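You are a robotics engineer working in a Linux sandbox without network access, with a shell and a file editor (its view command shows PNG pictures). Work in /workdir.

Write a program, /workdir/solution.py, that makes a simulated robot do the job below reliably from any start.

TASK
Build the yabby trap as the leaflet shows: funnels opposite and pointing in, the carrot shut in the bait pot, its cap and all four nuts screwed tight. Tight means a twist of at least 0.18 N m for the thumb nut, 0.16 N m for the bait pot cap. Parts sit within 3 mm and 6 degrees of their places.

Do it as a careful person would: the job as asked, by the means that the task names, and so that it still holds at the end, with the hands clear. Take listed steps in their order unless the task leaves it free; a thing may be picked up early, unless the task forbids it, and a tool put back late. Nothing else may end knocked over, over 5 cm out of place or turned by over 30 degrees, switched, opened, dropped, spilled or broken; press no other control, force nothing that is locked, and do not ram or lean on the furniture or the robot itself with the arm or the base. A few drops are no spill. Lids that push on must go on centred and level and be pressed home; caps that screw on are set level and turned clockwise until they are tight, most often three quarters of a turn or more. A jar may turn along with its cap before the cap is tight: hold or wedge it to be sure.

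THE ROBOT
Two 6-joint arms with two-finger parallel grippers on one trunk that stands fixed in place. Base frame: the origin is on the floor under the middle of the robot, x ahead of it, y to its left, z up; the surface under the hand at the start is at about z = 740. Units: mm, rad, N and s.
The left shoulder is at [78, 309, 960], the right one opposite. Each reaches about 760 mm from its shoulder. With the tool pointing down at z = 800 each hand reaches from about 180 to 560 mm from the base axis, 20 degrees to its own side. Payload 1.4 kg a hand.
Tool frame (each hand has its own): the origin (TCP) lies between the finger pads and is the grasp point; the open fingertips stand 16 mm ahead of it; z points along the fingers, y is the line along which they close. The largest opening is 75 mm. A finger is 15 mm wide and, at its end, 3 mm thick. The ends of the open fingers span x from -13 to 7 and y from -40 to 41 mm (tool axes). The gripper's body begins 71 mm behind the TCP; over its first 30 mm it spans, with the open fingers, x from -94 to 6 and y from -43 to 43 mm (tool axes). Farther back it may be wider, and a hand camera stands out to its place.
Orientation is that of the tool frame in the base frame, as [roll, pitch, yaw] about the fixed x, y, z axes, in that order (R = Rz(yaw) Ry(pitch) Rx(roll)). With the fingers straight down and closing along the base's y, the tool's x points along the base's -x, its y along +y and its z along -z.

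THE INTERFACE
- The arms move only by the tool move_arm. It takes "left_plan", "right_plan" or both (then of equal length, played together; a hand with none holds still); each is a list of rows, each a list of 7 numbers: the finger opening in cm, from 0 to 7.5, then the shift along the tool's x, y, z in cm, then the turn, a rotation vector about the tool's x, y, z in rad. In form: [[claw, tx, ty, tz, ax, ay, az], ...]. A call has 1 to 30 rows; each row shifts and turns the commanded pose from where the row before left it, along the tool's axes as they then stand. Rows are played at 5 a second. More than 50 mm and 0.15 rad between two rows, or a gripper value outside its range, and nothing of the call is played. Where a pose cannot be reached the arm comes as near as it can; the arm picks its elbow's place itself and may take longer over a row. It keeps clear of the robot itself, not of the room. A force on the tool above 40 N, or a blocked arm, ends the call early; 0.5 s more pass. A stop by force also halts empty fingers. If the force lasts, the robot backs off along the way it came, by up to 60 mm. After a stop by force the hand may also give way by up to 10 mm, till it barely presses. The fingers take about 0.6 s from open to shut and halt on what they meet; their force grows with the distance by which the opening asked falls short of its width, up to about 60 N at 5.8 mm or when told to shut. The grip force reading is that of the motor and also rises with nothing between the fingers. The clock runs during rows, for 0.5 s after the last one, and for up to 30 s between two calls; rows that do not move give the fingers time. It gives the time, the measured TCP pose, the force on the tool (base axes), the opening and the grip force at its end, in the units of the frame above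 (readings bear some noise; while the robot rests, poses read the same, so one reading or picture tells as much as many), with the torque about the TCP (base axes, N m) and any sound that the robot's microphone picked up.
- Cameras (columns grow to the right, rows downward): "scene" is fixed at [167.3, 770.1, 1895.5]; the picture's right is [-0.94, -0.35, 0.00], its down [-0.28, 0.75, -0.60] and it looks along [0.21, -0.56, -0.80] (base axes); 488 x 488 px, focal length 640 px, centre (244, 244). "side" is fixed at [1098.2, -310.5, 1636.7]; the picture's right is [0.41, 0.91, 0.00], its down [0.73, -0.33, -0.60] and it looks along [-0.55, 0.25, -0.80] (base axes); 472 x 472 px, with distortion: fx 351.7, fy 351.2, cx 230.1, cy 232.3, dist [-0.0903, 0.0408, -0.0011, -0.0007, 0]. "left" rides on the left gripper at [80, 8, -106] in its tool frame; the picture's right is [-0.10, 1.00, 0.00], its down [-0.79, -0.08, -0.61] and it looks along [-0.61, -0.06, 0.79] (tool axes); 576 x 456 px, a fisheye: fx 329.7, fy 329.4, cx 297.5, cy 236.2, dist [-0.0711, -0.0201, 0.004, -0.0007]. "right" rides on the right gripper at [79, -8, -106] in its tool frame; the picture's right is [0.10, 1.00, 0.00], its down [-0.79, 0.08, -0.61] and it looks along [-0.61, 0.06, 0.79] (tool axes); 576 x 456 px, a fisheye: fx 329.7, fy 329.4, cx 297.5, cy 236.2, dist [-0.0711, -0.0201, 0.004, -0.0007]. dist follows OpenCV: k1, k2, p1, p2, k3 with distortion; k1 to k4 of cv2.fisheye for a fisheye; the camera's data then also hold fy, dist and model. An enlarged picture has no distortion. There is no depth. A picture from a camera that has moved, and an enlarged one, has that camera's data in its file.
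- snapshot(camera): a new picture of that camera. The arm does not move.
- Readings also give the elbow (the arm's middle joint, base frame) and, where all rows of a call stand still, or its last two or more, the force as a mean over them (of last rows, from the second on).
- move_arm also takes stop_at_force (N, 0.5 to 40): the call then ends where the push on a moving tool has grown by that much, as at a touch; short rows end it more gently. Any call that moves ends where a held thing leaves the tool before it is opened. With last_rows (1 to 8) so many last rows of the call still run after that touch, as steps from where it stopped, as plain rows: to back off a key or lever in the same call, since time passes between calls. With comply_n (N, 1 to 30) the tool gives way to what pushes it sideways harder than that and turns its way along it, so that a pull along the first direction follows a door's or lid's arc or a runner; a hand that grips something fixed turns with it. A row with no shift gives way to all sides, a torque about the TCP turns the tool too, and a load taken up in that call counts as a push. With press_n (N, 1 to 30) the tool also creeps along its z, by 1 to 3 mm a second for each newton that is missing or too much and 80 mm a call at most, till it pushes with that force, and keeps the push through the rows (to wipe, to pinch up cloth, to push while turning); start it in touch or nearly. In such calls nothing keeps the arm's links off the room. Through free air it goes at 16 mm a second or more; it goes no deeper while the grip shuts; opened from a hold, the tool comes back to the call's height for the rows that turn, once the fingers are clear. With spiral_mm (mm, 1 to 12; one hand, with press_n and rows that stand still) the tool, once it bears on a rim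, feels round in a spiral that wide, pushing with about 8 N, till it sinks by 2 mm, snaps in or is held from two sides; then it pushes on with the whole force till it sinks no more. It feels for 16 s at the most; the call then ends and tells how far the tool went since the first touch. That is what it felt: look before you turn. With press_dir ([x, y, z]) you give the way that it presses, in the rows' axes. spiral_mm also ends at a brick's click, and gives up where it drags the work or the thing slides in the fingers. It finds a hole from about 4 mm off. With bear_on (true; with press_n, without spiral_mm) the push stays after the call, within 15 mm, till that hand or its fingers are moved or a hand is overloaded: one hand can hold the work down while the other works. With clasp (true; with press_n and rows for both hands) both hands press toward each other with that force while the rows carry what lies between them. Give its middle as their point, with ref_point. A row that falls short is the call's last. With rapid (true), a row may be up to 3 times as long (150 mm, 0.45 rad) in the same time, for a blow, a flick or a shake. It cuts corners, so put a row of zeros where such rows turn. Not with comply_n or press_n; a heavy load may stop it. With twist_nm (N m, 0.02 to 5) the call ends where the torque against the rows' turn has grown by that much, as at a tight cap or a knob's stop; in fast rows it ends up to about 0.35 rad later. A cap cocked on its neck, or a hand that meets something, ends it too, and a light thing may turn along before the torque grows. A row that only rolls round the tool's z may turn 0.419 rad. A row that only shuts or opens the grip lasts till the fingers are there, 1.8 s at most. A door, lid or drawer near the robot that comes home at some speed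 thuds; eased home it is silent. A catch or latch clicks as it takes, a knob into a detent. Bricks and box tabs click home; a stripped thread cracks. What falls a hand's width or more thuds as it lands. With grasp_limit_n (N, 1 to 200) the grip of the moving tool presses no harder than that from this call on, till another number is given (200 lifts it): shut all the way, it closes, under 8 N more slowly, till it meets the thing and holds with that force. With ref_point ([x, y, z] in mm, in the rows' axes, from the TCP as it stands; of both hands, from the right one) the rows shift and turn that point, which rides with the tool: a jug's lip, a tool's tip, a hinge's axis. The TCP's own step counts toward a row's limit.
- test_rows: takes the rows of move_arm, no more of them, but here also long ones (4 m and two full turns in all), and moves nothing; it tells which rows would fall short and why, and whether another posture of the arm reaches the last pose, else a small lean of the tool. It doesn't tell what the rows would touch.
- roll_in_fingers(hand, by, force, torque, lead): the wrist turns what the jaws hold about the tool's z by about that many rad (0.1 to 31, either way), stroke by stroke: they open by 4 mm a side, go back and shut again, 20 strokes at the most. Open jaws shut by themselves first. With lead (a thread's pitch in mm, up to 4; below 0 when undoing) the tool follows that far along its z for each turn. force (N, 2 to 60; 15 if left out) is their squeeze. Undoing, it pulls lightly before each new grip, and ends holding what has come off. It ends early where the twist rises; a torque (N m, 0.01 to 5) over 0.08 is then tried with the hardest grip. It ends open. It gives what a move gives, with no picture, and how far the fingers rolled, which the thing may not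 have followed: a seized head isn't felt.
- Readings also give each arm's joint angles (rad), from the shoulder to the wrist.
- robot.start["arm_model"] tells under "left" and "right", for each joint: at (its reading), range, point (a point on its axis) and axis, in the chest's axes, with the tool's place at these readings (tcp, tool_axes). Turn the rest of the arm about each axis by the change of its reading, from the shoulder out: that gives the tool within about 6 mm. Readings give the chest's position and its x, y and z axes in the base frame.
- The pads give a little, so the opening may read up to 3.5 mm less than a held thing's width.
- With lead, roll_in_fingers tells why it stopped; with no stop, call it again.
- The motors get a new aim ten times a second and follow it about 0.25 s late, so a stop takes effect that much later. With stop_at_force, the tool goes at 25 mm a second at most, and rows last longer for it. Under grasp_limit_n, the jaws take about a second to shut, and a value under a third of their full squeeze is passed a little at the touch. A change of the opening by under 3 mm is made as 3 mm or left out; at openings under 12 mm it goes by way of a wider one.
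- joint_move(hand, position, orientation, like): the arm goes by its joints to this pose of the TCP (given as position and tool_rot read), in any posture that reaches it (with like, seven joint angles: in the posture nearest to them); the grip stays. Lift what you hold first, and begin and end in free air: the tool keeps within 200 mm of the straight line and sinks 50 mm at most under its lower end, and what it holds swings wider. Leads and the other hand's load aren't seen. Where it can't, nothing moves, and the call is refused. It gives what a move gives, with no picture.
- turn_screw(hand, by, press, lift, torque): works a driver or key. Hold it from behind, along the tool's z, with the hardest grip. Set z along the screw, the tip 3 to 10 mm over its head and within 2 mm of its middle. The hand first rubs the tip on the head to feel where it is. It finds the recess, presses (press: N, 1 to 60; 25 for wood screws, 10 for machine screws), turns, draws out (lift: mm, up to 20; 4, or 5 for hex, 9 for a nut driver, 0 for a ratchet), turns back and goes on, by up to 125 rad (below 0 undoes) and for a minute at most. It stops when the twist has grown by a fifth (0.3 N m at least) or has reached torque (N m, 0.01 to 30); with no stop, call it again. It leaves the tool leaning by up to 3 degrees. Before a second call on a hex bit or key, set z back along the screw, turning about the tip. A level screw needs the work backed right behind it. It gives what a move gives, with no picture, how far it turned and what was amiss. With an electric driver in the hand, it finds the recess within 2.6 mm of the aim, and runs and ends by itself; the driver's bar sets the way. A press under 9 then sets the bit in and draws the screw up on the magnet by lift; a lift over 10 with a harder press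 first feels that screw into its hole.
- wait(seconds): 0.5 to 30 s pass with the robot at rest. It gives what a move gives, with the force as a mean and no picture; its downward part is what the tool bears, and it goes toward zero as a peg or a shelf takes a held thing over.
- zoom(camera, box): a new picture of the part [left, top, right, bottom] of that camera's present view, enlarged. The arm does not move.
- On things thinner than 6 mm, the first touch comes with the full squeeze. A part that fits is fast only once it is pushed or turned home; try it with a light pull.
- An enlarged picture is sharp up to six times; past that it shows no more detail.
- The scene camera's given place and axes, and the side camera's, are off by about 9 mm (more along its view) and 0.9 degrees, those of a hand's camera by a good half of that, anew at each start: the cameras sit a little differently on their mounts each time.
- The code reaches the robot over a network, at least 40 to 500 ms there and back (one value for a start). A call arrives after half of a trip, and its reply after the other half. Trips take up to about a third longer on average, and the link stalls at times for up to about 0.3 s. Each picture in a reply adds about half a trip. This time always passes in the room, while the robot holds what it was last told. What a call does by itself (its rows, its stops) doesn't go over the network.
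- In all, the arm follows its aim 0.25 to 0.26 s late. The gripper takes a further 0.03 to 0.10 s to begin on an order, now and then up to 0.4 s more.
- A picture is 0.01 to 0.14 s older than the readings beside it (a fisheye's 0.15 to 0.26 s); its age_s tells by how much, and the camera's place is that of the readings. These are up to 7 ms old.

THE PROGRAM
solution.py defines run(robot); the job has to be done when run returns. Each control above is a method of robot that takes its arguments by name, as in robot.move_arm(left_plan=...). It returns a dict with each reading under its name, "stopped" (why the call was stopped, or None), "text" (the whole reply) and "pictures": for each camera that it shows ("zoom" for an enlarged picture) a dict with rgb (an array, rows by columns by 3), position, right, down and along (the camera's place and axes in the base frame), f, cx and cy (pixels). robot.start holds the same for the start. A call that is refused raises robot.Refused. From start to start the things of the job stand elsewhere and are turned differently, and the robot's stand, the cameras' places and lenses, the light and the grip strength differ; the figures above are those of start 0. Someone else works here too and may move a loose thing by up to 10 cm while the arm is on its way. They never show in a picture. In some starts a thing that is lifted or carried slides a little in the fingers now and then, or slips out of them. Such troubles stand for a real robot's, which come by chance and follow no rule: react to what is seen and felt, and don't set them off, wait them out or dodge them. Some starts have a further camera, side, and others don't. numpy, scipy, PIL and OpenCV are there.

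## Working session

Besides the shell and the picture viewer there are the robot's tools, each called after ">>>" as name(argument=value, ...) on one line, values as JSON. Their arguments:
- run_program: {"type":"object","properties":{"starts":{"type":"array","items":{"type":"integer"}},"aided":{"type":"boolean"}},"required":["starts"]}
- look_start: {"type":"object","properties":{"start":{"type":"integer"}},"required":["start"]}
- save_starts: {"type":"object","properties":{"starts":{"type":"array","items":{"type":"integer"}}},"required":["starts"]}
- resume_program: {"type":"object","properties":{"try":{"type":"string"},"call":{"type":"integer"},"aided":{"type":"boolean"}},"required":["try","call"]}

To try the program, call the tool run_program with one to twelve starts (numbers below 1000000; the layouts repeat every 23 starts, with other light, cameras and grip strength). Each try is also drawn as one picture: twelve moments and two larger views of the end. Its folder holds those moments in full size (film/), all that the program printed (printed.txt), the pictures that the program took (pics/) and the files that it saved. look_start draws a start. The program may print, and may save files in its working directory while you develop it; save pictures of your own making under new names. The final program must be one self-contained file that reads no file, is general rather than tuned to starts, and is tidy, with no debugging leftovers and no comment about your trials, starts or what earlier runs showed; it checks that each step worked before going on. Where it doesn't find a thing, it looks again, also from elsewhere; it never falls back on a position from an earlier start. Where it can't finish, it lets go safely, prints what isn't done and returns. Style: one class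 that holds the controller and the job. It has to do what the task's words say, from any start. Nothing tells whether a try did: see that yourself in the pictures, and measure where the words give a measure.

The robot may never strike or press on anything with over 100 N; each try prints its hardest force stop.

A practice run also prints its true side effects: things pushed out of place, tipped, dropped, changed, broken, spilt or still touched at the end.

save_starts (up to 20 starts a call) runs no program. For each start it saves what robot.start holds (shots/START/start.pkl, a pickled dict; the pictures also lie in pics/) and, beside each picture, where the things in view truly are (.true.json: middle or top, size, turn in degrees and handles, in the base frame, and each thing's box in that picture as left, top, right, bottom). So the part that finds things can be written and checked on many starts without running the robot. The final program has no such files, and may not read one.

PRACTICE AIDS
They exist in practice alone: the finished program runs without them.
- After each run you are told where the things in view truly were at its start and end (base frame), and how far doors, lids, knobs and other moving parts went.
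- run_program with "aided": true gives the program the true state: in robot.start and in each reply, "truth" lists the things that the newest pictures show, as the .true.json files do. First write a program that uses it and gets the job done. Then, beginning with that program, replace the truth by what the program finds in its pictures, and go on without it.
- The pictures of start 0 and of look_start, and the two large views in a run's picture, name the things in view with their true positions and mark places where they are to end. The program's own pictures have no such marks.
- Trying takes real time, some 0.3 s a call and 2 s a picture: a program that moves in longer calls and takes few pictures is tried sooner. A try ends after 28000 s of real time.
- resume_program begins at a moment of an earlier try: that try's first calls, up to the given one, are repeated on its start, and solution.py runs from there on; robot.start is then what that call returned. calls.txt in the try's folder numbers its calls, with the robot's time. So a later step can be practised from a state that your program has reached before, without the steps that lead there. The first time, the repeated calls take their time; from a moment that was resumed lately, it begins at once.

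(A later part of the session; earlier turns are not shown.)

>>> run_program(starts=[360,364,373,374,375,376,377,378,379,380,381,382])

```text
start 360: the program ran to its end; ended at 2010 s after 992 calls; force stops 0; side effects: none; picture: runs/054_start360/film.png
truly, at the start (base frame, mm): yabby trap base middle [577.0, 19.0, 811.0], turned -179.0 degrees; corner post middle [317.0, 465.0, 796.0], turned -103.0 degrees; mesh wall middle [484.0, 192.0, 800.0], turned 1.0 degrees; corner post middle [535.0, 454.0, 796.0], turned -89.0 degrees; mesh wall middle [483.0, 246.0, 800.0], turned 1.0 degrees; corner post middle [501.0, 503.0, 796.0], turned -56.0 degrees; funnel wall middle [483.0, 309.0, 800.0], turned 1.0 degrees; corner post middle [470.0, 409.0, 796.0], turned -109.0 degrees; funnel wall middle [482.0, 363.0, 800.0], turned 1.0 degrees; carrot chunk middle [403.0, -247.0, 764.0], turned 166.0 degrees; top rim middle [656.0, -276.0, 764.0], turned -82.0 degrees; thumb nut middle [476.0, -260.0, 746.0], turned -11.0 degrees; thumb nut middle [441.0, -412.0, 746.0], turned -95.0 degrees; thumb nut middle [372.0, 76.0, 746.0], turned -11.0 degrees; thumb nut middle [333.0, 3.0, 746.0], turned 24.0 degrees; bait pot cap middle [371.0, -425.0, 752.0], turned 8.0 degrees
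truly, at the end (base frame, mm): yabby trap base middle [332.0, 2.0, 811.0], turned 178.0 degrees; corner post middle [448.0, 109.0, 806.0], turned 179.0 degrees; mesh wall middle [443.0, -2.0, 808.0], turned -92.0 degrees; corner post middle [215.0, -106.0, 806.0], turned 178.0 degrees; mesh wall middle [219.0, 7.0, 808.0], turned -92.0 degrees; corner post middle [440.0, -115.0, 806.0], turned 176.0 degrees; funnel wall middle [328.0, -101.0, 808.0], turned -2.0 degrees; corner post middle [224.0, 117.0, 806.0], turned 176.0 degrees; funnel wall middle [336.0, 104.0, 808.0], turned 178.0 degrees; top rim middle [331.0, 1.0, 886.0], turned -2.0 degrees; thumb nut middle [440.0, -114.0, 876.0], turned -7.0 degrees; thumb nut middle [448.0, 109.0, 876.0], turned -60.0 degrees; thumb nut middle [224.0, 118.0, 876.0], turned -109.0 degrees; thumb nut middle [216.0, -106.0, 876.0], turned -35.0 degrees; bait pot cap middle [332.0, 2.0, 791.0], turned -2.0 degrees; wall rack middle [483.0, 275.0, 755.0], turned 1.0 degrees
The trap is built.
992 calls 2010 s; cpu 92

start 364: the program ran to its end; ended at 2363 s after 1080 calls; force stops 0; side effects: none; picture: runs/054_start364/film.png
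truly, at the start (base frame, mm): yabby trap base middle [301.0, 7.0, 811.0], turned -177.0 degrees; corner post middle [362.0, 451.0, 796.0], turned -102.0 degrees; mesh wall middle [556.0, 143.0, 800.0], turned 2.0 degrees; corner post middle [420.0, 386.0, 796.0], turned -99.0 degrees; mesh wall middle [554.0, 197.0, 800.0], turned 2.0 degrees; corner post middle [465.0, 511.0, 796.0], turned -89.0 degrees; funnel wall middle [551.0, 260.0, 800.0], turned 2.0 degrees; corner post middle [354.0, 334.0, 796.0], turned -70.0 degrees; funnel wall middle [550.0, 314.0, 800.0], turned 2.0 degrees; carrot chunk middle [428.0, -336.0, 764.0], turned -105.0 degrees; top rim middle [767.0, -253.0, 764.0], turned -5.0 degrees; thumb nut middle [344.0, -422.0, 746.0], turned 110.0 degrees; thumb nut middle [302.0, -204.0, 746.0], turned 41.0 degrees; thumb nut middle [543.0, -369.0, 746.0], turned -108.0 degrees; thumb nut middle [521.0, -574.0, 746.0], turned -37.0 degrees; bait pot cap middle [497.0, -134.0, 752.0], turned -16.0 degrees
truly, at the end (base frame, mm): yabby trap base middle [323.0, -9.0, 811.0], turned -180.0 degrees; corner post middle [435.0, -119.0, 806.0], turned 179.0 degrees; mesh wall middle [434.0, -8.0, 808.0], turned -89.0 degrees; corner post middle [209.0, 102.0, 806.0], turned -91.0 degrees; mesh wall middle [210.0, -9.0, 808.0], turned -89.0 degrees; corner post middle [433.0, 104.0, 806.0], turned -88.0 degrees; funnel wall middle [323.0, -111.0, 808.0], turned 1.0 degrees; corner post middle [211.0, -121.0, 806.0], turned -178.0 degrees; funnel wall middle [321.0, 94.0, 808.0], turned -180.0 degrees; top rim middle [322.0, -9.0, 886.0], turned 0.0 degrees; thumb nut middle [436.0, -120.0, 876.0], turned 76.0 degrees; thumb nut middle [212.0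, -122.0, 876.0], turned -4.0 degrees; thumb nut middle [434.0, 104.0, 876.0], turned -3.0 degrees; thumb nut middle [210.0, 102.0, 876.0], turned 38.0 degrees; bait pot cap middle [323.0, -9.0, 791.0], turned -33.0 degrees; wall rack middle [553.0, 225.0, 755.0], turned 2.0 degrees
Setback: the carrot is not where it was.
The trap is built.
1080 calls 2363 s; cpu 92

start 373: the program ran to its end; ended at 2070 s after 1032 calls; force stops 0; side effects: none; picture: runs/054_start373/film.png
truly, at the start (base frame, mm): yabby trap base middle [602.0, 49.0, 811.0], turned -96.0 degrees; corner post middle [605.0, 546.0, 796.0], turned -99.0 degrees; mesh wall middle [485.0, 238.0, 800.0], turned 1.0 degrees; corner post middle [452.0, 489.0, 796.0], turned -122.0 degrees; mesh wall middle [484.0, 292.0, 800.0], turned 1.0 degrees; corner post middle [675.0, 458.0, 796.0], turned -99.0 degrees; funnel wall middle [482.0, 355.0, 800.0], turned 1.0 degrees; corner post middle [665.0, 374.0, 796.0], turned -88.0 degrees; funnel wall middle [481.0, 409.0, 800.0], turned 1.0 degrees; carrot chunk middle [407.0, -459.0, 764.0], turned -143.0 degrees; top rim middle [632.0, -261.0, 764.0], turned -99.0 degrees; thumb nut middle [354.0, -55.0, 746.0], turned -68.0 degrees; thumb nut middle [275.0, -283.0, 746.0], turned 133.0 degrees; thumb nut middle [328.0, -266.0, 746.0], turned -25.0 degrees; thumb nut middle [420.0, -136.0, 746.0], turned 14.0 degrees; bait pot cap middle [550.0, -496.0, 752.0], turned 33.0 degrees
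truly, at the end (base frame, mm): yabby trap base middle [323.0, -6.0, 811.0], turned -90.0 degrees; corner post middle [434.0, -118.0, 806.0], turned 179.0 degrees; mesh wall middle [435.0, -6.0, 808.0], turned -90.0 degrees; corner post middle [210.0, -117.0, 806.0], turned 179.0 degrees; mesh wall middle [211.0, -6.0, 808.0], turned -90.0 degrees; corner post middle [435.0, 106.0, 806.0], turned -88.0 degrees; funnel wall middle [322.0, -109.0, 808.0], turned 0.0 degrees; corner post middle [211.0, 107.0, 806.0], turned -90.0 degrees; funnel wall middle [323.0, 98.0, 808.0], turned 180.0 degrees; top rim middle [322.0, -5.0, 886.0], turned -1.0 degrees; thumb nut middle [435.0, 106.0, 876.0], turned -46.0 degrees; thumb nut middle [211.0, -117.0, 876.0], turned 140.0 degrees; thumb nut middle [435.0, -118.0, 876.0], turned -76.0 degrees; thumb nut middle [211.0, 107.0, 876.0], turned 47.0 degrees; bait pot cap middle [323.0, -6.0, 791.0], turned -65.0 degrees; wall rack middle [483.0, 318.0, 755.0], turned 1.0 degrees
The trap is built.
1032 calls 2070 s; cpu 93

start 374: the program ran to its end; ended at 2174 s after 1119 calls; force stops 0; side effects: none; picture: runs/054_start374/film.png
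truly, at the start (base frame, mm): yabby trap base middle [583.0, 15.0, 811.0], turned -91.0 degrees; corner post middle [438.0, 491.0, 796.0], turned -123.0 degrees; mesh wall middle [565.0, 194.0, 800.0], turned 0.0 degrees; corner post middle [422.0, 372.0, 796.0], turned -116.0 degrees; mesh wall middle [565.0, 248.0, 800.0], turned 0.0 degrees; corner post middle [485.0, 441.0, 796.0], turned -64.0 degrees; funnel wall middle [566.0, 311.0, 800.0], turned 0.0 degrees; corner post middle [414.0, 280.0, 796.0], turned -55.0 degrees; funnel wall middle [566.0, 365.0, 800.0], turned 0.0 degrees; carrot chunk middle [538.0, -314.0, 764.0], turned 155.0 degrees; top rim middle [719.0, -310.0, 764.0], turned -97.0 degrees; thumb nut middle [334.0, -155.0, 746.0], turned -2.0 degrees; thumb nut middle [417.0, -84.0, 746.0], turned 126.0 degrees; thumb nut middle [323.0, -413.0, 746.0], turned 98.0 degrees; thumb nut middle [378.0, -310.0, 746.0], turned 19.0 degrees; bait pot cap middle [392.0, -546.0, 752.0], turned -72.0 degrees
truly, at the end (base frame, mm): yabby trap base middle [325.0, -10.0, 811.0], turned -93.0 degrees; corner post middle [443.0, 96.0, 806.0], turned -95.0 degrees; mesh wall middle [437.0, -17.0, 808.0], turned -93.0 degrees; corner post middle [207.0, -115.0, 806.0], turned -92.0 degrees; mesh wall middle [212.0, -3.0, 808.0], turned -93.0 degrees; corner post middle [220.0, 108.0, 806.0], turned -96.0 degrees; funnel wall middle [318.0, -112.0, 808.0], turned -3.0 degrees; corner post middle [430.0, -128.0, 806.0], turned 175.0 degrees; funnel wall middle [332.0, 92.0, 808.0], turned 177.0 degrees; top rim middle [325.0, -11.0, 886.0], turned -4.0 degrees; thumb nut middle [207.0, -115.0, 876.0], turned -104.0 degrees; thumb nut middle [444.0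, 95.0, 876.0], turned 139.0 degrees; thumb nut middle [431.0, -128.0, 876.0], turned 117.0 degrees; thumb nut middle [220.0, 108.0, 876.0], turned 54.0 degrees; bait pot cap middle [325.0, -10.0, 791.0], turned -51.0 degrees; wall rack middle [566.0, 273.0, 755.0], turned 0.0 degrees
The trap is built.
1119 calls 2174 s; cpu 100

start 375: the program ran to its end; ended at 1933 s after 1041 calls; force stops 0; side effects: none; picture: runs/054_start375/film.png
truly, at the start (base frame, mm): yabby trap base middle [573.0, 49.0, 811.0], turned -97.0 degrees; corner post middle [593.0, 548.0, 796.0], turned -85.0 degrees; mesh wall middle [519.0, 238.0, 800.0], turned -4.0 degrees; corner post middle [398.0, 469.0, 796.0], turned -81.0 degrees; mesh wall middle [523.0, 292.0, 800.0], turned -4.0 degrees; corner post middle [463.0, 466.0, 796.0], turned -130.0 degrees; funnel wall middle [527.0, 355.0, 800.0], turned -4.0 degrees; corner post middle [528.0, 506.0, 796.0], turned -104.0 degrees; funnel wall middle [531.0, 409.0, 800.0], turned -4.0 degrees; carrot chunk middle [584.0, -427.0, 764.0], turned 130.0 degrees; top rim middle [663.0, -255.0, 764.0], turned -89.0 degrees; thumb nut middle [420.0, -177.0, 746.0], turned 24.0 degrees; thumb nut middle [379.0, 56.0, 746.0], turned -157.0 degrees; thumb nut middle [272.0, -194.0, 746.0], turned 66.0 degrees; thumb nut middle [384.0, -335.0, 746.0], turned 134.0 degrees; bait pot cap middle [468.0, -329.0, 752.0], turned 106.0 degrees
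truly, at the end (base frame, mm): yabby trap base middle [332.0, 14.0, 811.0], turned -91.0 degrees; corner post middle [446.0, 124.0, 806.0], turned -91.0 degrees; mesh wall middle [444.0, 12.0, 808.0], turned -91.0 degrees; corner post middle [217.0, -96.0, 806.0], turned -91.0 degrees; mesh wall middle [220.0, 16.0, 808.0], turned -91.0 degrees; corner post middle [222.0, 129.0, 806.0], turned 179.0 degrees; funnel wall middle [329.0, -89.0, 808.0], turned -1.0 degrees; corner post middle [441.0, -100.0, 806.0], turned 175.0 degrees; funnel wall middle [335.0, 118.0, 808.0], turned 179.0 degrees; top rim middle [332.0, 14.0, 886.0], turned -2.0 degrees; thumb nut middle [442.0, -100.0, 876.0], turned 140.0 degrees; thumb nut middle [446.0, 124.0, 876.0], turned 160.0 degrees; thumb nut middle [222.0, 128.0, 876.0], turned -151.0 degrees; thumb nut middle [218.0, -96.0, 876.0], turned 140.0 degrees; bait pot cap middle [332.0, 14.0, 791.0], turned 101.0 degrees; wall rack middle [525.0, 320.0, 755.0], turned -4.0 degrees
Setback: the nut has been moved.
The trap is built.
1041 calls 1933 s; cpu 112

start 376: the program ran to its end; ended at 1946 s after 1032 calls; force stops 0; side effects: none; picture: runs/054_start376/film.png
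truly, at the start (base frame, mm): yabby trap base middle [570.0, 112.0, 811.0], turned -91.0 degrees; corner post middle [354.0, 558.0, 796.0], turned -113.0 degrees; mesh wall middle [552.0, 291.0, 800.0], turned -3.0 degrees; corner post middle [416.0, 526.0, 796.0], turned -131.0 degrees; mesh wall middle [555.0, 345.0, 800.0], turned -3.0 degrees; corner post middle [663.0, 607.0, 796.0], turned -75.0 degrees; funnel wall middle [558.0, 408.0, 800.0], turned -3.0 degrees; corner post middle [573.0, 527.0, 796.0], turned -58.0 degrees; funnel wall middle [561.0, 462.0, 800.0], turned -3.0 degrees; carrot chunk middle [435.0, -298.0, 764.0], turned 106.0 degrees; top rim middle [677.0, -171.0, 764.0], turned -96.0 degrees; thumb nut middle [405.0, -93.0, 746.0], turned -32.0 degrees; thumb nut middle [487.0, -459.0, 746.0], turned 125.0 degrees; thumb nut middle [351.0, -255.0, 746.0], turned 115.0 degrees; thumb nut middle [384.0, -346.0, 746.0], turned -76.0 degrees; bait pot cap middle [329.0, -63.0, 752.0], turned 61.0 degrees
truly, at the end (base frame, mm): yabby trap base middle [319.0, 5.0, 811.0], turned -89.0 degrees; corner post middle [207.0, -109.0, 806.0], turned -178.0 degrees; mesh wall middle [430.0, 6.0, 808.0], turned -89.0 degrees; corner post middle [205.0, 115.0, 806.0], turned 180.0 degrees; mesh wall middle [207.0, 3.0, 808.0], turned -89.0 degrees; corner post middle [431.0, -105.0, 806.0], turned 179.0 degrees; funnel wall middle [319.0, -98.0, 808.0], turned 1.0 degrees; corner post middle [429.0, 118.0, 806.0], turned -89.0 degrees; funnel wall middle [317.0, 108.0, 808.0], turned -179.0 degrees; top rim middle [319.0, 4.0, 886.0], turned 1.0 degrees; thumb nut middle [429.0, 118.0, 876.0], turned -43.0 degrees; thumb nut middle [432.0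, -106.0, 876.0], turned 148.0 degrees; thumb nut middle [208.0, -109.0, 876.0], turned 115.0 degrees; thumb nut middle [205.0, 115.0, 876.0], turned -43.0 degrees; bait pot cap middle [319.0, 5.0, 791.0], turned 72.0 degrees; wall rack middle [557.0, 370.0, 755.0], turned -3.0 degrees
Setback: the nut has been moved.
The trap is built.
1032 calls 1946 s; cpu 104

start 377: the program ran to its end; ended at 2088 s after 1040 calls; force stops 0; side effects: none; picture: runs/054_start377/film.png
truly, at the start (base frame, mm): yabby trap base middle [500.0, 213.0, 811.0], turned -91.0 degrees; corner post middle [473.0, 721.0, 796.0], turned -109.0 degrees; mesh wall middle [529.0, 382.0, 800.0], turned 0.0 degrees; corner post middle [308.0, 600.0, 796.0], turned -127.0 degrees; mesh wall middle [529.0, 436.0, 800.0], turned 0.0 degrees; corner post middle [619.0, 690.0, 796.0], turned -72.0 degrees; funnel wall middle [529.0, 499.0, 800.0], turned 0.0 degrees; corner post middle [355.0, 481.0, 796.0], turned -108.0 degrees; funnel wall middle [528.0, 553.0, 800.0], turned 0.0 degrees; carrot chunk middle [619.0, -342.0, 764.0], turned 176.0 degrees; top rim middle [594.0, -134.0, 764.0], turned 103.0 degrees; thumb nut middle [277.0, -70.0, 746.0], turned 116.0 degrees; thumb nut middle [338.0, 207.0, 746.0], turned 115.0 degrees; thumb nut middle [361.0, -115.0, 746.0], turned -118.0 degrees; thumb nut middle [327.0, -318.0, 746.0], turned -157.0 degrees; bait pot cap middle [369.0, -229.0, 752.0], turned -146.0 degrees
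truly, at the end (base frame, mm): yabby trap base middle [328.0, -4.0, 811.0], turned -87.0 degrees; corner post middle [434.0, 114.0, 806.0], turned -178.0 degrees; mesh wall middle [216.0, -8.0, 808.0], turned -87.0 degrees; corner post middle [211.0, 103.0, 806.0], turned -177.0 degrees; mesh wall middle [440.0, 1.0, 808.0], turned -87.0 degrees; corner post middle [445.0, -110.0, 806.0], turned -178.0 degrees; funnel wall middle [333.0, -106.0, 808.0], turned 3.0 degrees; corner post middle [221.0, -121.0, 806.0], turned 93.0 degrees; funnel wall middle [323.0, 99.0, 808.0], turned -177.0 degrees; top rim middle [329.0, -3.0, 886.0], turned -177.0 degrees; thumb nut middle [221.0, -121.0, 876.0], turned 121.0 degrees; thumb nut middle [435.0, 113.0, 876.0], turned 8.0 degrees; thumb nut middle [211.0, 103.0, 876.0], turned -133.0 degrees; thumb nut middle [445.0, -111.0, 876.0], turned -147.0 degrees; bait pot cap middle [328.0, -4.0, 791.0], turned -174.0 degrees; wall rack middle [529.0, 462.0, 755.0], turned 0.0 degrees
The trap is built.
1040 calls 2088 s; cpu 102

start 378: the program ran to its end; ended at 2545 s after 1201 calls; force stops 0; side effects: none; picture: runs/054_start378/film.png
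truly, at the start (base frame, mm): yabby trap base middle [573.0, -42.0, 811.0], turned -95.0 degrees; corner post middle [413.0, 367.0, 796.0], turned -79.0 degrees; mesh wall middle [567.0, 139.0, 800.0], turned 4.0 degrees; corner post middle [397.0, 314.0, 796.0], turned -84.0 degrees; mesh wall middle [563.0, 192.0, 800.0], turned 4.0 degrees; corner post middle [485.0, 381.0, 796.0], turned -126.0 degrees; funnel wall middle [558.0, 255.0, 800.0], turned 4.0 degrees; corner post middle [595.0, 385.0, 796.0], turned -102.0 degrees; funnel wall middle [554.0, 309.0, 800.0], turned 4.0 degrees; carrot chunk middle [289.0, -198.0, 764.0], turned 18.0 degrees; top rim middle [645.0, -330.0, 764.0], turned -1.0 degrees; thumb nut middle [468.0, -232.0, 746.0], turned -70.0 degrees; thumb nut middle [365.0, 7.0, 746.0], turned -90.0 degrees; thumb nut middle [402.0, -223.0, 746.0], turned 99.0 degrees; thumb nut middle [530.0, -572.0, 746.0], turned 79.0 degrees; bait pot cap middle [445.0, -491.0, 752.0], turned -138.0 degrees
truly, at the end (base frame, mm): yabby trap base middle [329.0, -6.0, 811.0], turned -92.0 degrees; corner post middle [212.0, -113.0, 806.0], turned -92.0 degrees; mesh wall middle [216.0, -1.0, 808.0], turned -92.0 degrees; corner post middle [445.0, 101.0, 806.0], turned -92.0 degrees; mesh wall middle [440.0, -10.0, 808.0], turned -92.0 degrees; corner post middle [221.0, 111.0, 806.0], turned 177.0 degrees; funnel wall middle [324.0, -109.0, 808.0], turned -2.0 degrees; corner post middle [436.0, -122.0, 806.0], turned 175.0 degrees; funnel wall middle [332.0, 97.0, 808.0], turned 178.0 degrees; top rim middle [328.0, -7.0, 886.0], turned -2.0 degrees; thumb nut middle [212.0, -113.0, 876.0], turned -47.0 degrees; thumb nut middle [221.0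, 111.0, 876.0], turned 103.0 degrees; thumb nut middle [445.0, 102.0, 876.0], turned -10.0 degrees; thumb nut middle [436.0, -122.0, 876.0], turned 131.0 degrees; bait pot cap middle [329.0, -6.0, 791.0], turned -133.0 degrees; wall rack middle [561.0, 221.0, 755.0], turned 5.0 degrees
Setback: the cap is not where it was.
The trap is built.
1201 calls 2544 s; cpu 101

start 379: the program ran to its end; ended at 2408 s after 1127 calls; force stops 0; side effects: none; picture: runs/054_start379/film.png
truly, at the start (base frame, mm): yabby trap base middle [638.0, 105.0, 811.0], turned -87.0 degrees; corner post middle [407.0, 534.0, 796.0], turned -88.0 degrees; mesh wall middle [472.0, 279.0, 800.0], turned -3.0 degrees; corner post middle [488.0, 553.0, 796.0], turned -84.0 degrees; mesh wall middle [475.0, 333.0, 800.0], turned -3.0 degrees; corner post middle [636.0, 560.0, 796.0], turned -110.0 degrees; funnel wall middle [478.0, 396.0, 800.0], turned -3.0 degrees; corner post middle [486.0, 501.0, 796.0], turned -91.0 degrees; funnel wall middle [481.0, 450.0, 800.0], turned -3.0 degrees; carrot chunk middle [382.0, -206.0, 764.0], turned 148.0 degrees; top rim middle [664.0, -214.0, 764.0], turned -93.0 degrees; thumb nut middle [436.0, 88.0, 746.0], turned 17.0 degrees; thumb nut middle [281.0, -305.0, 746.0], turned 141.0 degrees; thumb nut middle [406.0, -118.0, 746.0], turned 120.0 degrees; thumb nut middle [370.0, -7.0, 746.0], turned -115.0 degrees; bait pot cap middle [456.0, -192.0, 752.0], turned -9.0 degrees
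truly, at the end (base frame, mm): yabby trap base middle [327.0, 0.0, 811.0], turned -88.0 degrees; corner post middle [436.0, 115.0, 806.0], turned -85.0 degrees; mesh wall middle [439.0, 3.0, 808.0], turned -88.0 degrees; corner post middle [218.0, -115.0, 806.0], turned -177.0 degrees; mesh wall middle [215.0, -4.0, 808.0], turned -88.0 degrees; corner post middle [442.0, -109.0, 806.0], turned 178.0 degrees; funnel wall middle [330.0, -102.0, 808.0], turned 2.0 degrees; corner post middle [211.0, 108.0, 806.0], turned -180.0 degrees; funnel wall middle [324.0, 103.0, 808.0], turned -178.0 degrees; top rim middle [327.0, 0.0, 886.0], turned 1.0 degrees; thumb nut middle [436.0, 115.0, 876.0], turned -73.0 degrees; thumb nut middle [218.0, -115.0, 876.0], turned 154.0 degrees; thumb nut middle [212.0, 109.0, 876.0], turned 118.0 degrees; thumb nut middle [442.0, -109.0, 876.0], turned 133.0 degrees; bait pot cap middle [327.0, 0.0, 791.0], turned -15.0 degrees; wall rack middle [477.0, 360.0, 755.0], turned -3.0 degrees
Setback: the post stands 6 mm too high.
Setback: the right arm was stopped on its way.
The trap is built.
1127 calls 2408 s; cpu 116

start 380: the program ran to its end; ended at 2610 s after 1248 calls; force stops 0; side effects: none; picture: runs/054_start380/film.png
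truly, at the start (base frame, mm): yabby trap base middle [595.0, 47.0, 811.0], turned -87.0 degrees; corner post middle [477.0, 559.0, 796.0], turned -112.0 degrees; mesh wall middle [539.0, 244.0, 800.0], turned -1.0 degrees; corner post middle [438.0, 489.0, 796.0], turned -117.0 degrees; mesh wall middle [540.0, 298.0, 800.0], turned -1.0 degrees; corner post middle [647.0, 523.0, 796.0], turned -84.0 degrees; funnel wall middle [541.0, 361.0, 800.0], turned -1.0 degrees; corner post middle [488.0, 488.0, 796.0], turned -78.0 degrees; funnel wall middle [542.0, 415.0, 800.0], turned -1.0 degrees; carrot chunk middle [467.0, -436.0, 764.0], turned -132.0 degrees; top rim middle [639.0, -243.0, 764.0], turned -87.0 degrees; thumb nut middle [334.0, 70.0, 746.0], turned 157.0 degrees; thumb nut middle [382.0, -42.0, 746.0], turned -56.0 degrees; thumb nut middle [456.0, -313.0, 746.0], turned -88.0 degrees; thumb nut middle [676.0, -420.0, 746.0], turned -136.0 degrees; bait pot cap middle [381.0, -199.0, 752.0], turned 55.0 degrees
truly, at the end (base frame, mm): yabby trap base middle [337.0, 11.0, 811.0], turned -88.0 degrees; corner post middle [444.0, 128.0, 806.0], turned -89.0 degrees; mesh wall middle [448.0, 16.0, 808.0], turned -88.0 degrees; corner post middle [229.0, -106.0, 806.0], turned 92.0 degrees; mesh wall middle [225.0, 6.0, 808.0], turned -87.0 degrees; corner post middle [454.0, -95.0, 806.0], turned -177.0 degrees; funnel wall middle [342.0, -92.0, 808.0], turned 3.0 degrees; corner post middle [220.0, 118.0, 806.0], turned -90.0 degrees; funnel wall middle [333.0, 114.0, 808.0], turned -177.0 degrees; top rim middle [336.0, 10.0, 886.0], turned 2.0 degrees; thumb nut middle [220.0, 118.0, 876.0], turned 98.0 degrees; thumb nut middle [230.0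, -106.0, 876.0], turned 154.0 degrees; thumb nut middle [454.0, -96.0, 876.0], turned -149.0 degrees; thumb nut middle [444.0, 128.0, 876.0], turned -90.0 degrees; bait pot cap middle [337.0, 11.0, 791.0], turned 54.0 degrees; wall rack middle [541.0, 328.0, 755.0], turned -1.0 degrees
Setback: the nut is not where it was.
Setback: the nut did not go in.
The trap is built.
1248 calls 2610 s; cpu 105

start 381: the program ran to its end; ended at 1924 s after 1042 calls; force stops 0; side effects: none; picture: runs/054_start381/film.png
truly, at the start (base frame, mm): yabby trap base middle [625.0, -40.0, 811.0], turned -91.0 degrees; corner post middle [374.0, 296.0, 796.0], turned -114.0 degrees; mesh wall middle [558.0, 136.0, 800.0], turned -4.0 degrees; corner post middle [451.0, 365.0, 796.0], turned -69.0 degrees; mesh wall middle [562.0, 190.0, 800.0], turned -4.0 degrees; corner post middle [624.0, 432.0, 796.0], turned -53.0 degrees; funnel wall middle [566.0, 253.0, 800.0], turned -4.0 degrees; corner post middle [426.0, 267.0, 796.0], turned -96.0 degrees; funnel wall middle [570.0, 307.0, 800.0], turned -4.0 degrees; carrot chunk middle [506.0, -543.0, 764.0], turned 135.0 degrees; top rim middle [787.0, -336.0, 764.0], turned -175.0 degrees; thumb nut middle [455.0, -197.0, 746.0], turned 114.0 degrees; thumb nut middle [268.0, -473.0, 746.0], turned 98.0 degrees; thumb nut middle [608.0, -228.0, 746.0], turned -92.0 degrees; thumb nut middle [529.0, -419.0, 746.0], turned 44.0 degrees; bait pot cap middle [348.0, -354.0, 752.0], turned 60.0 degrees
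truly, at the end (base frame, mm): yabby trap base middle [323.0, 3.0, 811.0], turned -91.0 degrees; corner post middle [209.0, -107.0, 806.0], turned -88.0 degrees; mesh wall middle [434.0, 1.0, 808.0], turned -91.0 degrees; corner post middle [433.0, -110.0, 806.0], turned 178.0 degrees; mesh wall middle [210.0, 5.0, 808.0], turned -91.0 degrees; corner post middle [436.0, 114.0, 806.0], turned -89.0 degrees; funnel wall middle [321.0, -99.0, 808.0], turned -1.0 degrees; corner post middle [212.0, 116.0, 806.0], turned -92.0 degrees; funnel wall middle [324.0, 105.0, 808.0], turned 180.0 degrees; top rim middle [322.0, 2.0, 886.0], turned 179.0 degrees; thumb nut middle [437.0, 113.0, 876.0], turned 117.0 degrees; thumb nut middle [213.0, 117.0, 876.0], turned 179.0 degrees; thumb nut middle [433.0, -111.0, 876.0], turned -98.0 degrees; thumb nut middle [209.0, -107.0, 876.0], turned 75.0 degrees; bait pot cap middle [323.0, 3.0, 791.0], turned 55.0 degrees; wall rack middle [564.0, 215.0, 755.0], turned -4.0 degrees
Setback: the cap is not where it was.
Setback: the nut slipped out of the fingers.
The trap is built.
1042 calls 1924 s; cpu 100

start 382: the program ran to its end; ended at 1897 s after 1026 calls; force stops 0; side effects: none; picture: runs/054_start382/film.png
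truly, at the start (base frame, mm): yabby trap base middle [598.0, 34.0, 811.0], turned -89.0 degrees; corner post middle [466.0, 547.0, 796.0], turned -55.0 degrees; mesh wall middle [471.0, 221.0, 800.0], turned 2.0 degrees; corner post middle [582.0, 475.0, 796.0], turned -66.0 degrees; mesh wall middle [469.0, 275.0, 800.0], turned 2.0 degrees; corner post middle [412.0, 468.0, 796.0], turned -114.0 degrees; funnel wall middle [467.0, 338.0, 800.0], turned 2.0 degrees; corner post middle [631.0, 460.0, 796.0], turned -75.0 degrees; funnel wall middle [466.0, 392.0, 800.0], turned 2.0 degrees; carrot chunk middle [462.0, -173.0, 764.0], turned 79.0 degrees; top rim middle [729.0, -283.0, 764.0], turned 92.0 degrees; thumb nut middle [330.0, 79.0, 746.0], turned -158.0 degrees; thumb nut middle [479.0, -457.0, 746.0], turned -176.0 degrees; thumb nut middle [330.0, -112.0, 746.0], turned 55.0 degrees; thumb nut middle [309.0, -347.0, 746.0], turned -88.0 degrees; bait pot cap middle [463.0, -390.0, 752.0], turned 44.0 degrees
truly, at the end (base frame, mm): yabby trap base middle [327.0, -1.0, 811.0], turned -89.0 degrees; corner post middle [212.0, 108.0, 806.0], turned -90.0 degrees; mesh wall middle [439.0, 1.0, 808.0], turned -89.0 degrees; corner post middle [437.0, 113.0, 806.0], turned -86.0 degrees; mesh wall middle [215.0, -4.0, 808.0], turned -89.0 degrees; corner post middle [441.0, -110.0, 806.0], turned 180.0 degrees; funnel wall middle [328.0, -103.0, 808.0], turned 1.0 degrees; corner post middle [217.0, -115.0, 806.0], turned -88.0 degrees; funnel wall middle [325.0, 101.0, 808.0], turned -179.0 degrees; top rim middle [327.0, -2.0, 886.0], turned -179.0 degrees; thumb nut middle [437.0, 113.0, 876.0], turned -177.0 degrees; thumb nut middle [441.0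, -111.0, 876.0], turned -150.0 degrees; thumb nut middle [217.0, -115.0, 876.0], turned 6.0 degrees; thumb nut middle [213.0, 109.0, 876.0], turned -33.0 degrees; bait pot cap middle [327.0, -1.0, 791.0], turned 97.0 degrees; wall rack middle [469.0, 301.0, 755.0], turned 2.0 degrees
The trap is built.
1026 calls 1896 s; cpu 100
```

```bash
cd /workdir; grep -n "STOPPED\|SETBACK\|TEXT" runs/054_start379/log.txt | grep -v "torque" | cut -c1-260 | head -20; echo; grep -n "STOPPED\|SETBACK\|TEXT" runs/054_start380/log.txt | grep -v torque | cut -c1-260 | head; echo; for r in runs/054_start*; do grep -h "STOPPED\|TEXT" $r/log.txt | grep -v "torque" | cut -c1-200 | sed "s|^|${r: -3} |"; done | head -40
```

```text
722: 275  529  < mount SETBACK the post stands 6 mm too high
1149: 456  872     TEXT right hand out of reach, approached as far as the arm can: row 30 (row 30: the arm would meet the robot's body; short by 8.0 mm and 0.052 rad)
1150: 456  872    < view SETBACK the right arm was stopped on its way
1151: 456  872   < insert SETBACK the right arm was stopped on its way
1152: 456  872  < mount SETBACK the right arm was stopped on its way

259:  78  141     < take SETBACK the nut is not where it was
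260:  78  141    < set_aside SETBACK the nut is not where it was
261:  78  141   < haul SETBACK the nut is not where it was
262:  78  141  < place_base SETBACK the nut is not where it was
1859: 869 1748     TEXT right hand out of reach, approached as far as the arm can: row 6 (row 6: the arm would meet the other arm; short by 4.0 mm and 0.0 rad)
1862: 870 1749      TEXT right hand out of reach, approached as far as the arm can: row 1 (row 1: the arm would meet the other arm; short by 12.0 mm and 0.035 rad)
1866: 871 1750      TEXT right hand out of reach, approached as far as the arm can: row 1 (row 1: the arm would meet the other arm; short by 10.0 mm and 0.035 rad)
1883: 879 1763      TEXT right hand out of reach, approached as far as the arm can: row 1 (row 1: the arm would meet the other arm; short by 6.0 mm and 0.017 rad)
1904: 889 1779      TEXT right hand out of reach, approached as far as the arm can: row 1 (row 1: the arm would meet the other arm; short by 7.0 mm and 0.017 rad)
1913: 893 1786      TEXT right hand out of reach, approached as far as the arm can: row 1 (row 1: the arm would meet the other arm; short by 11.0 mm and 0.017 rad)

373  331  592     TEXT left hand out of reach, approached as far as the arm can: row 12 (row 12: the arm would meet the robot's body; short by 3.0 mm and 0.017 rad)
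374  321  566     TEXT left hand out of reach, approached as far as the arm can: row 1 (row 1: the arm would meet the robot's body; short by 4.0 mm and 0.017 rad)
377   56   99       TEXT right hand out of reach, approached as far as the arm can: row 1 (row 1: the arm can't take that pose from this posture; short by 0.0 mm and 0.052 rad)
378  337  671     TEXT left hand out of reach, approached as far as the arm can: row 12 (row 12: the arm would meet the robot's body; short by 10.0 mm and 0.035 rad)
378  728 1427    STOPPED move_arm stopped in row 12 (left hand): the held thing left the tool; the commanded pose is now the measured one
378  735 1442    STOPPED move_arm stopped in row 12 (left hand): the held thing left the tool; the commanded pose is now the measured one
379  456  872     TEXT right hand out of reach, approached as far as the arm can: row 30 (row 30: the arm would meet the robot's body; short by 8.0 mm and 0.052 rad)
380  869 1748     TEXT right hand out of reach, approached as far as the arm can: row 6 (row 6: the arm would meet the other arm; short by 4.0 mm and 0.0 rad)
380  870 1749      TEXT right hand out of reach, approached as far as the arm can: row 1 (row 1: the arm would meet the other arm; short by 12.0 mm and 0.035 rad)
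380  871 1750      TEXT right hand out of reach, approached as far as the arm can: row 1 (row 1: the arm would meet the other arm; short by 10.0 mm and 0.035 rad)
380  879 1763      TEXT right hand out of reach, approached as far as the arm can: row 1 (row 1: the arm would meet the other arm; short by 6.0 mm and 0.017 rad)
380  889 1779      TEXT right hand out of reach, approached as far as the arm can: row 1 (row 1: the arm would meet the other arm; short by 7.0 mm and 0.017 rad)
380  893 1786      TEXT right hand out of reach, approached as far as the arm can: row 1 (row 1: the arm would meet the other arm; short by 11.0 mm and 0.017 rad)
380  895 1789      TEXT right hand out of reach, approached as far as the arm can: row 1 (row 1: the arm would meet the other arm; short by 6.0 mm and 0.017 rad)
380  906 1803      TEXT right hand out of reach, approached as far as the arm can: row 10 (row 10: the arm would meet the other arm; short by 8.0 mm and 0.017 rad)
380  914 1816      TEXT right hand out of reach, approached as far as the arm can: row 1 (row 1: the arm would meet the other arm; short by 5.0 mm and 0.017 rad)
380  941 1857      TEXT right hand out of reach, approached as far as the arm can: row 11 (row 11: the arm would meet the other arm; short by 8.0 mm and 0.035 rad)
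380  948 1870      TEXT right hand out of reach, approached as far as the arm can: row 11 (row 11: the arm would meet the other arm; short by 5.0 mm and 0.017 rad)
380  964 1902      TEXT right hand out of reach, approached as far as the arm can: row 11 (row 11: the arm would meet the other arm; short by 7.0 mm and 0.035 rad)
380  967 1909      TEXT right hand out of reach, approached as far as the arm can: row 11 (row 11: the arm would meet the other arm; short by 8.0 mm and 0.035 rad)
380  982 1931      TEXT right hand out of reach, approached as far as the arm can: row 20 (row 20: the arm would meet the other arm; short by 5.0 mm and 0.017 rad)
381  921 1655    STOPPED move_arm stopped in row 6 (right hand): the held thing left the tool; the commanded pose is now the measured one
```

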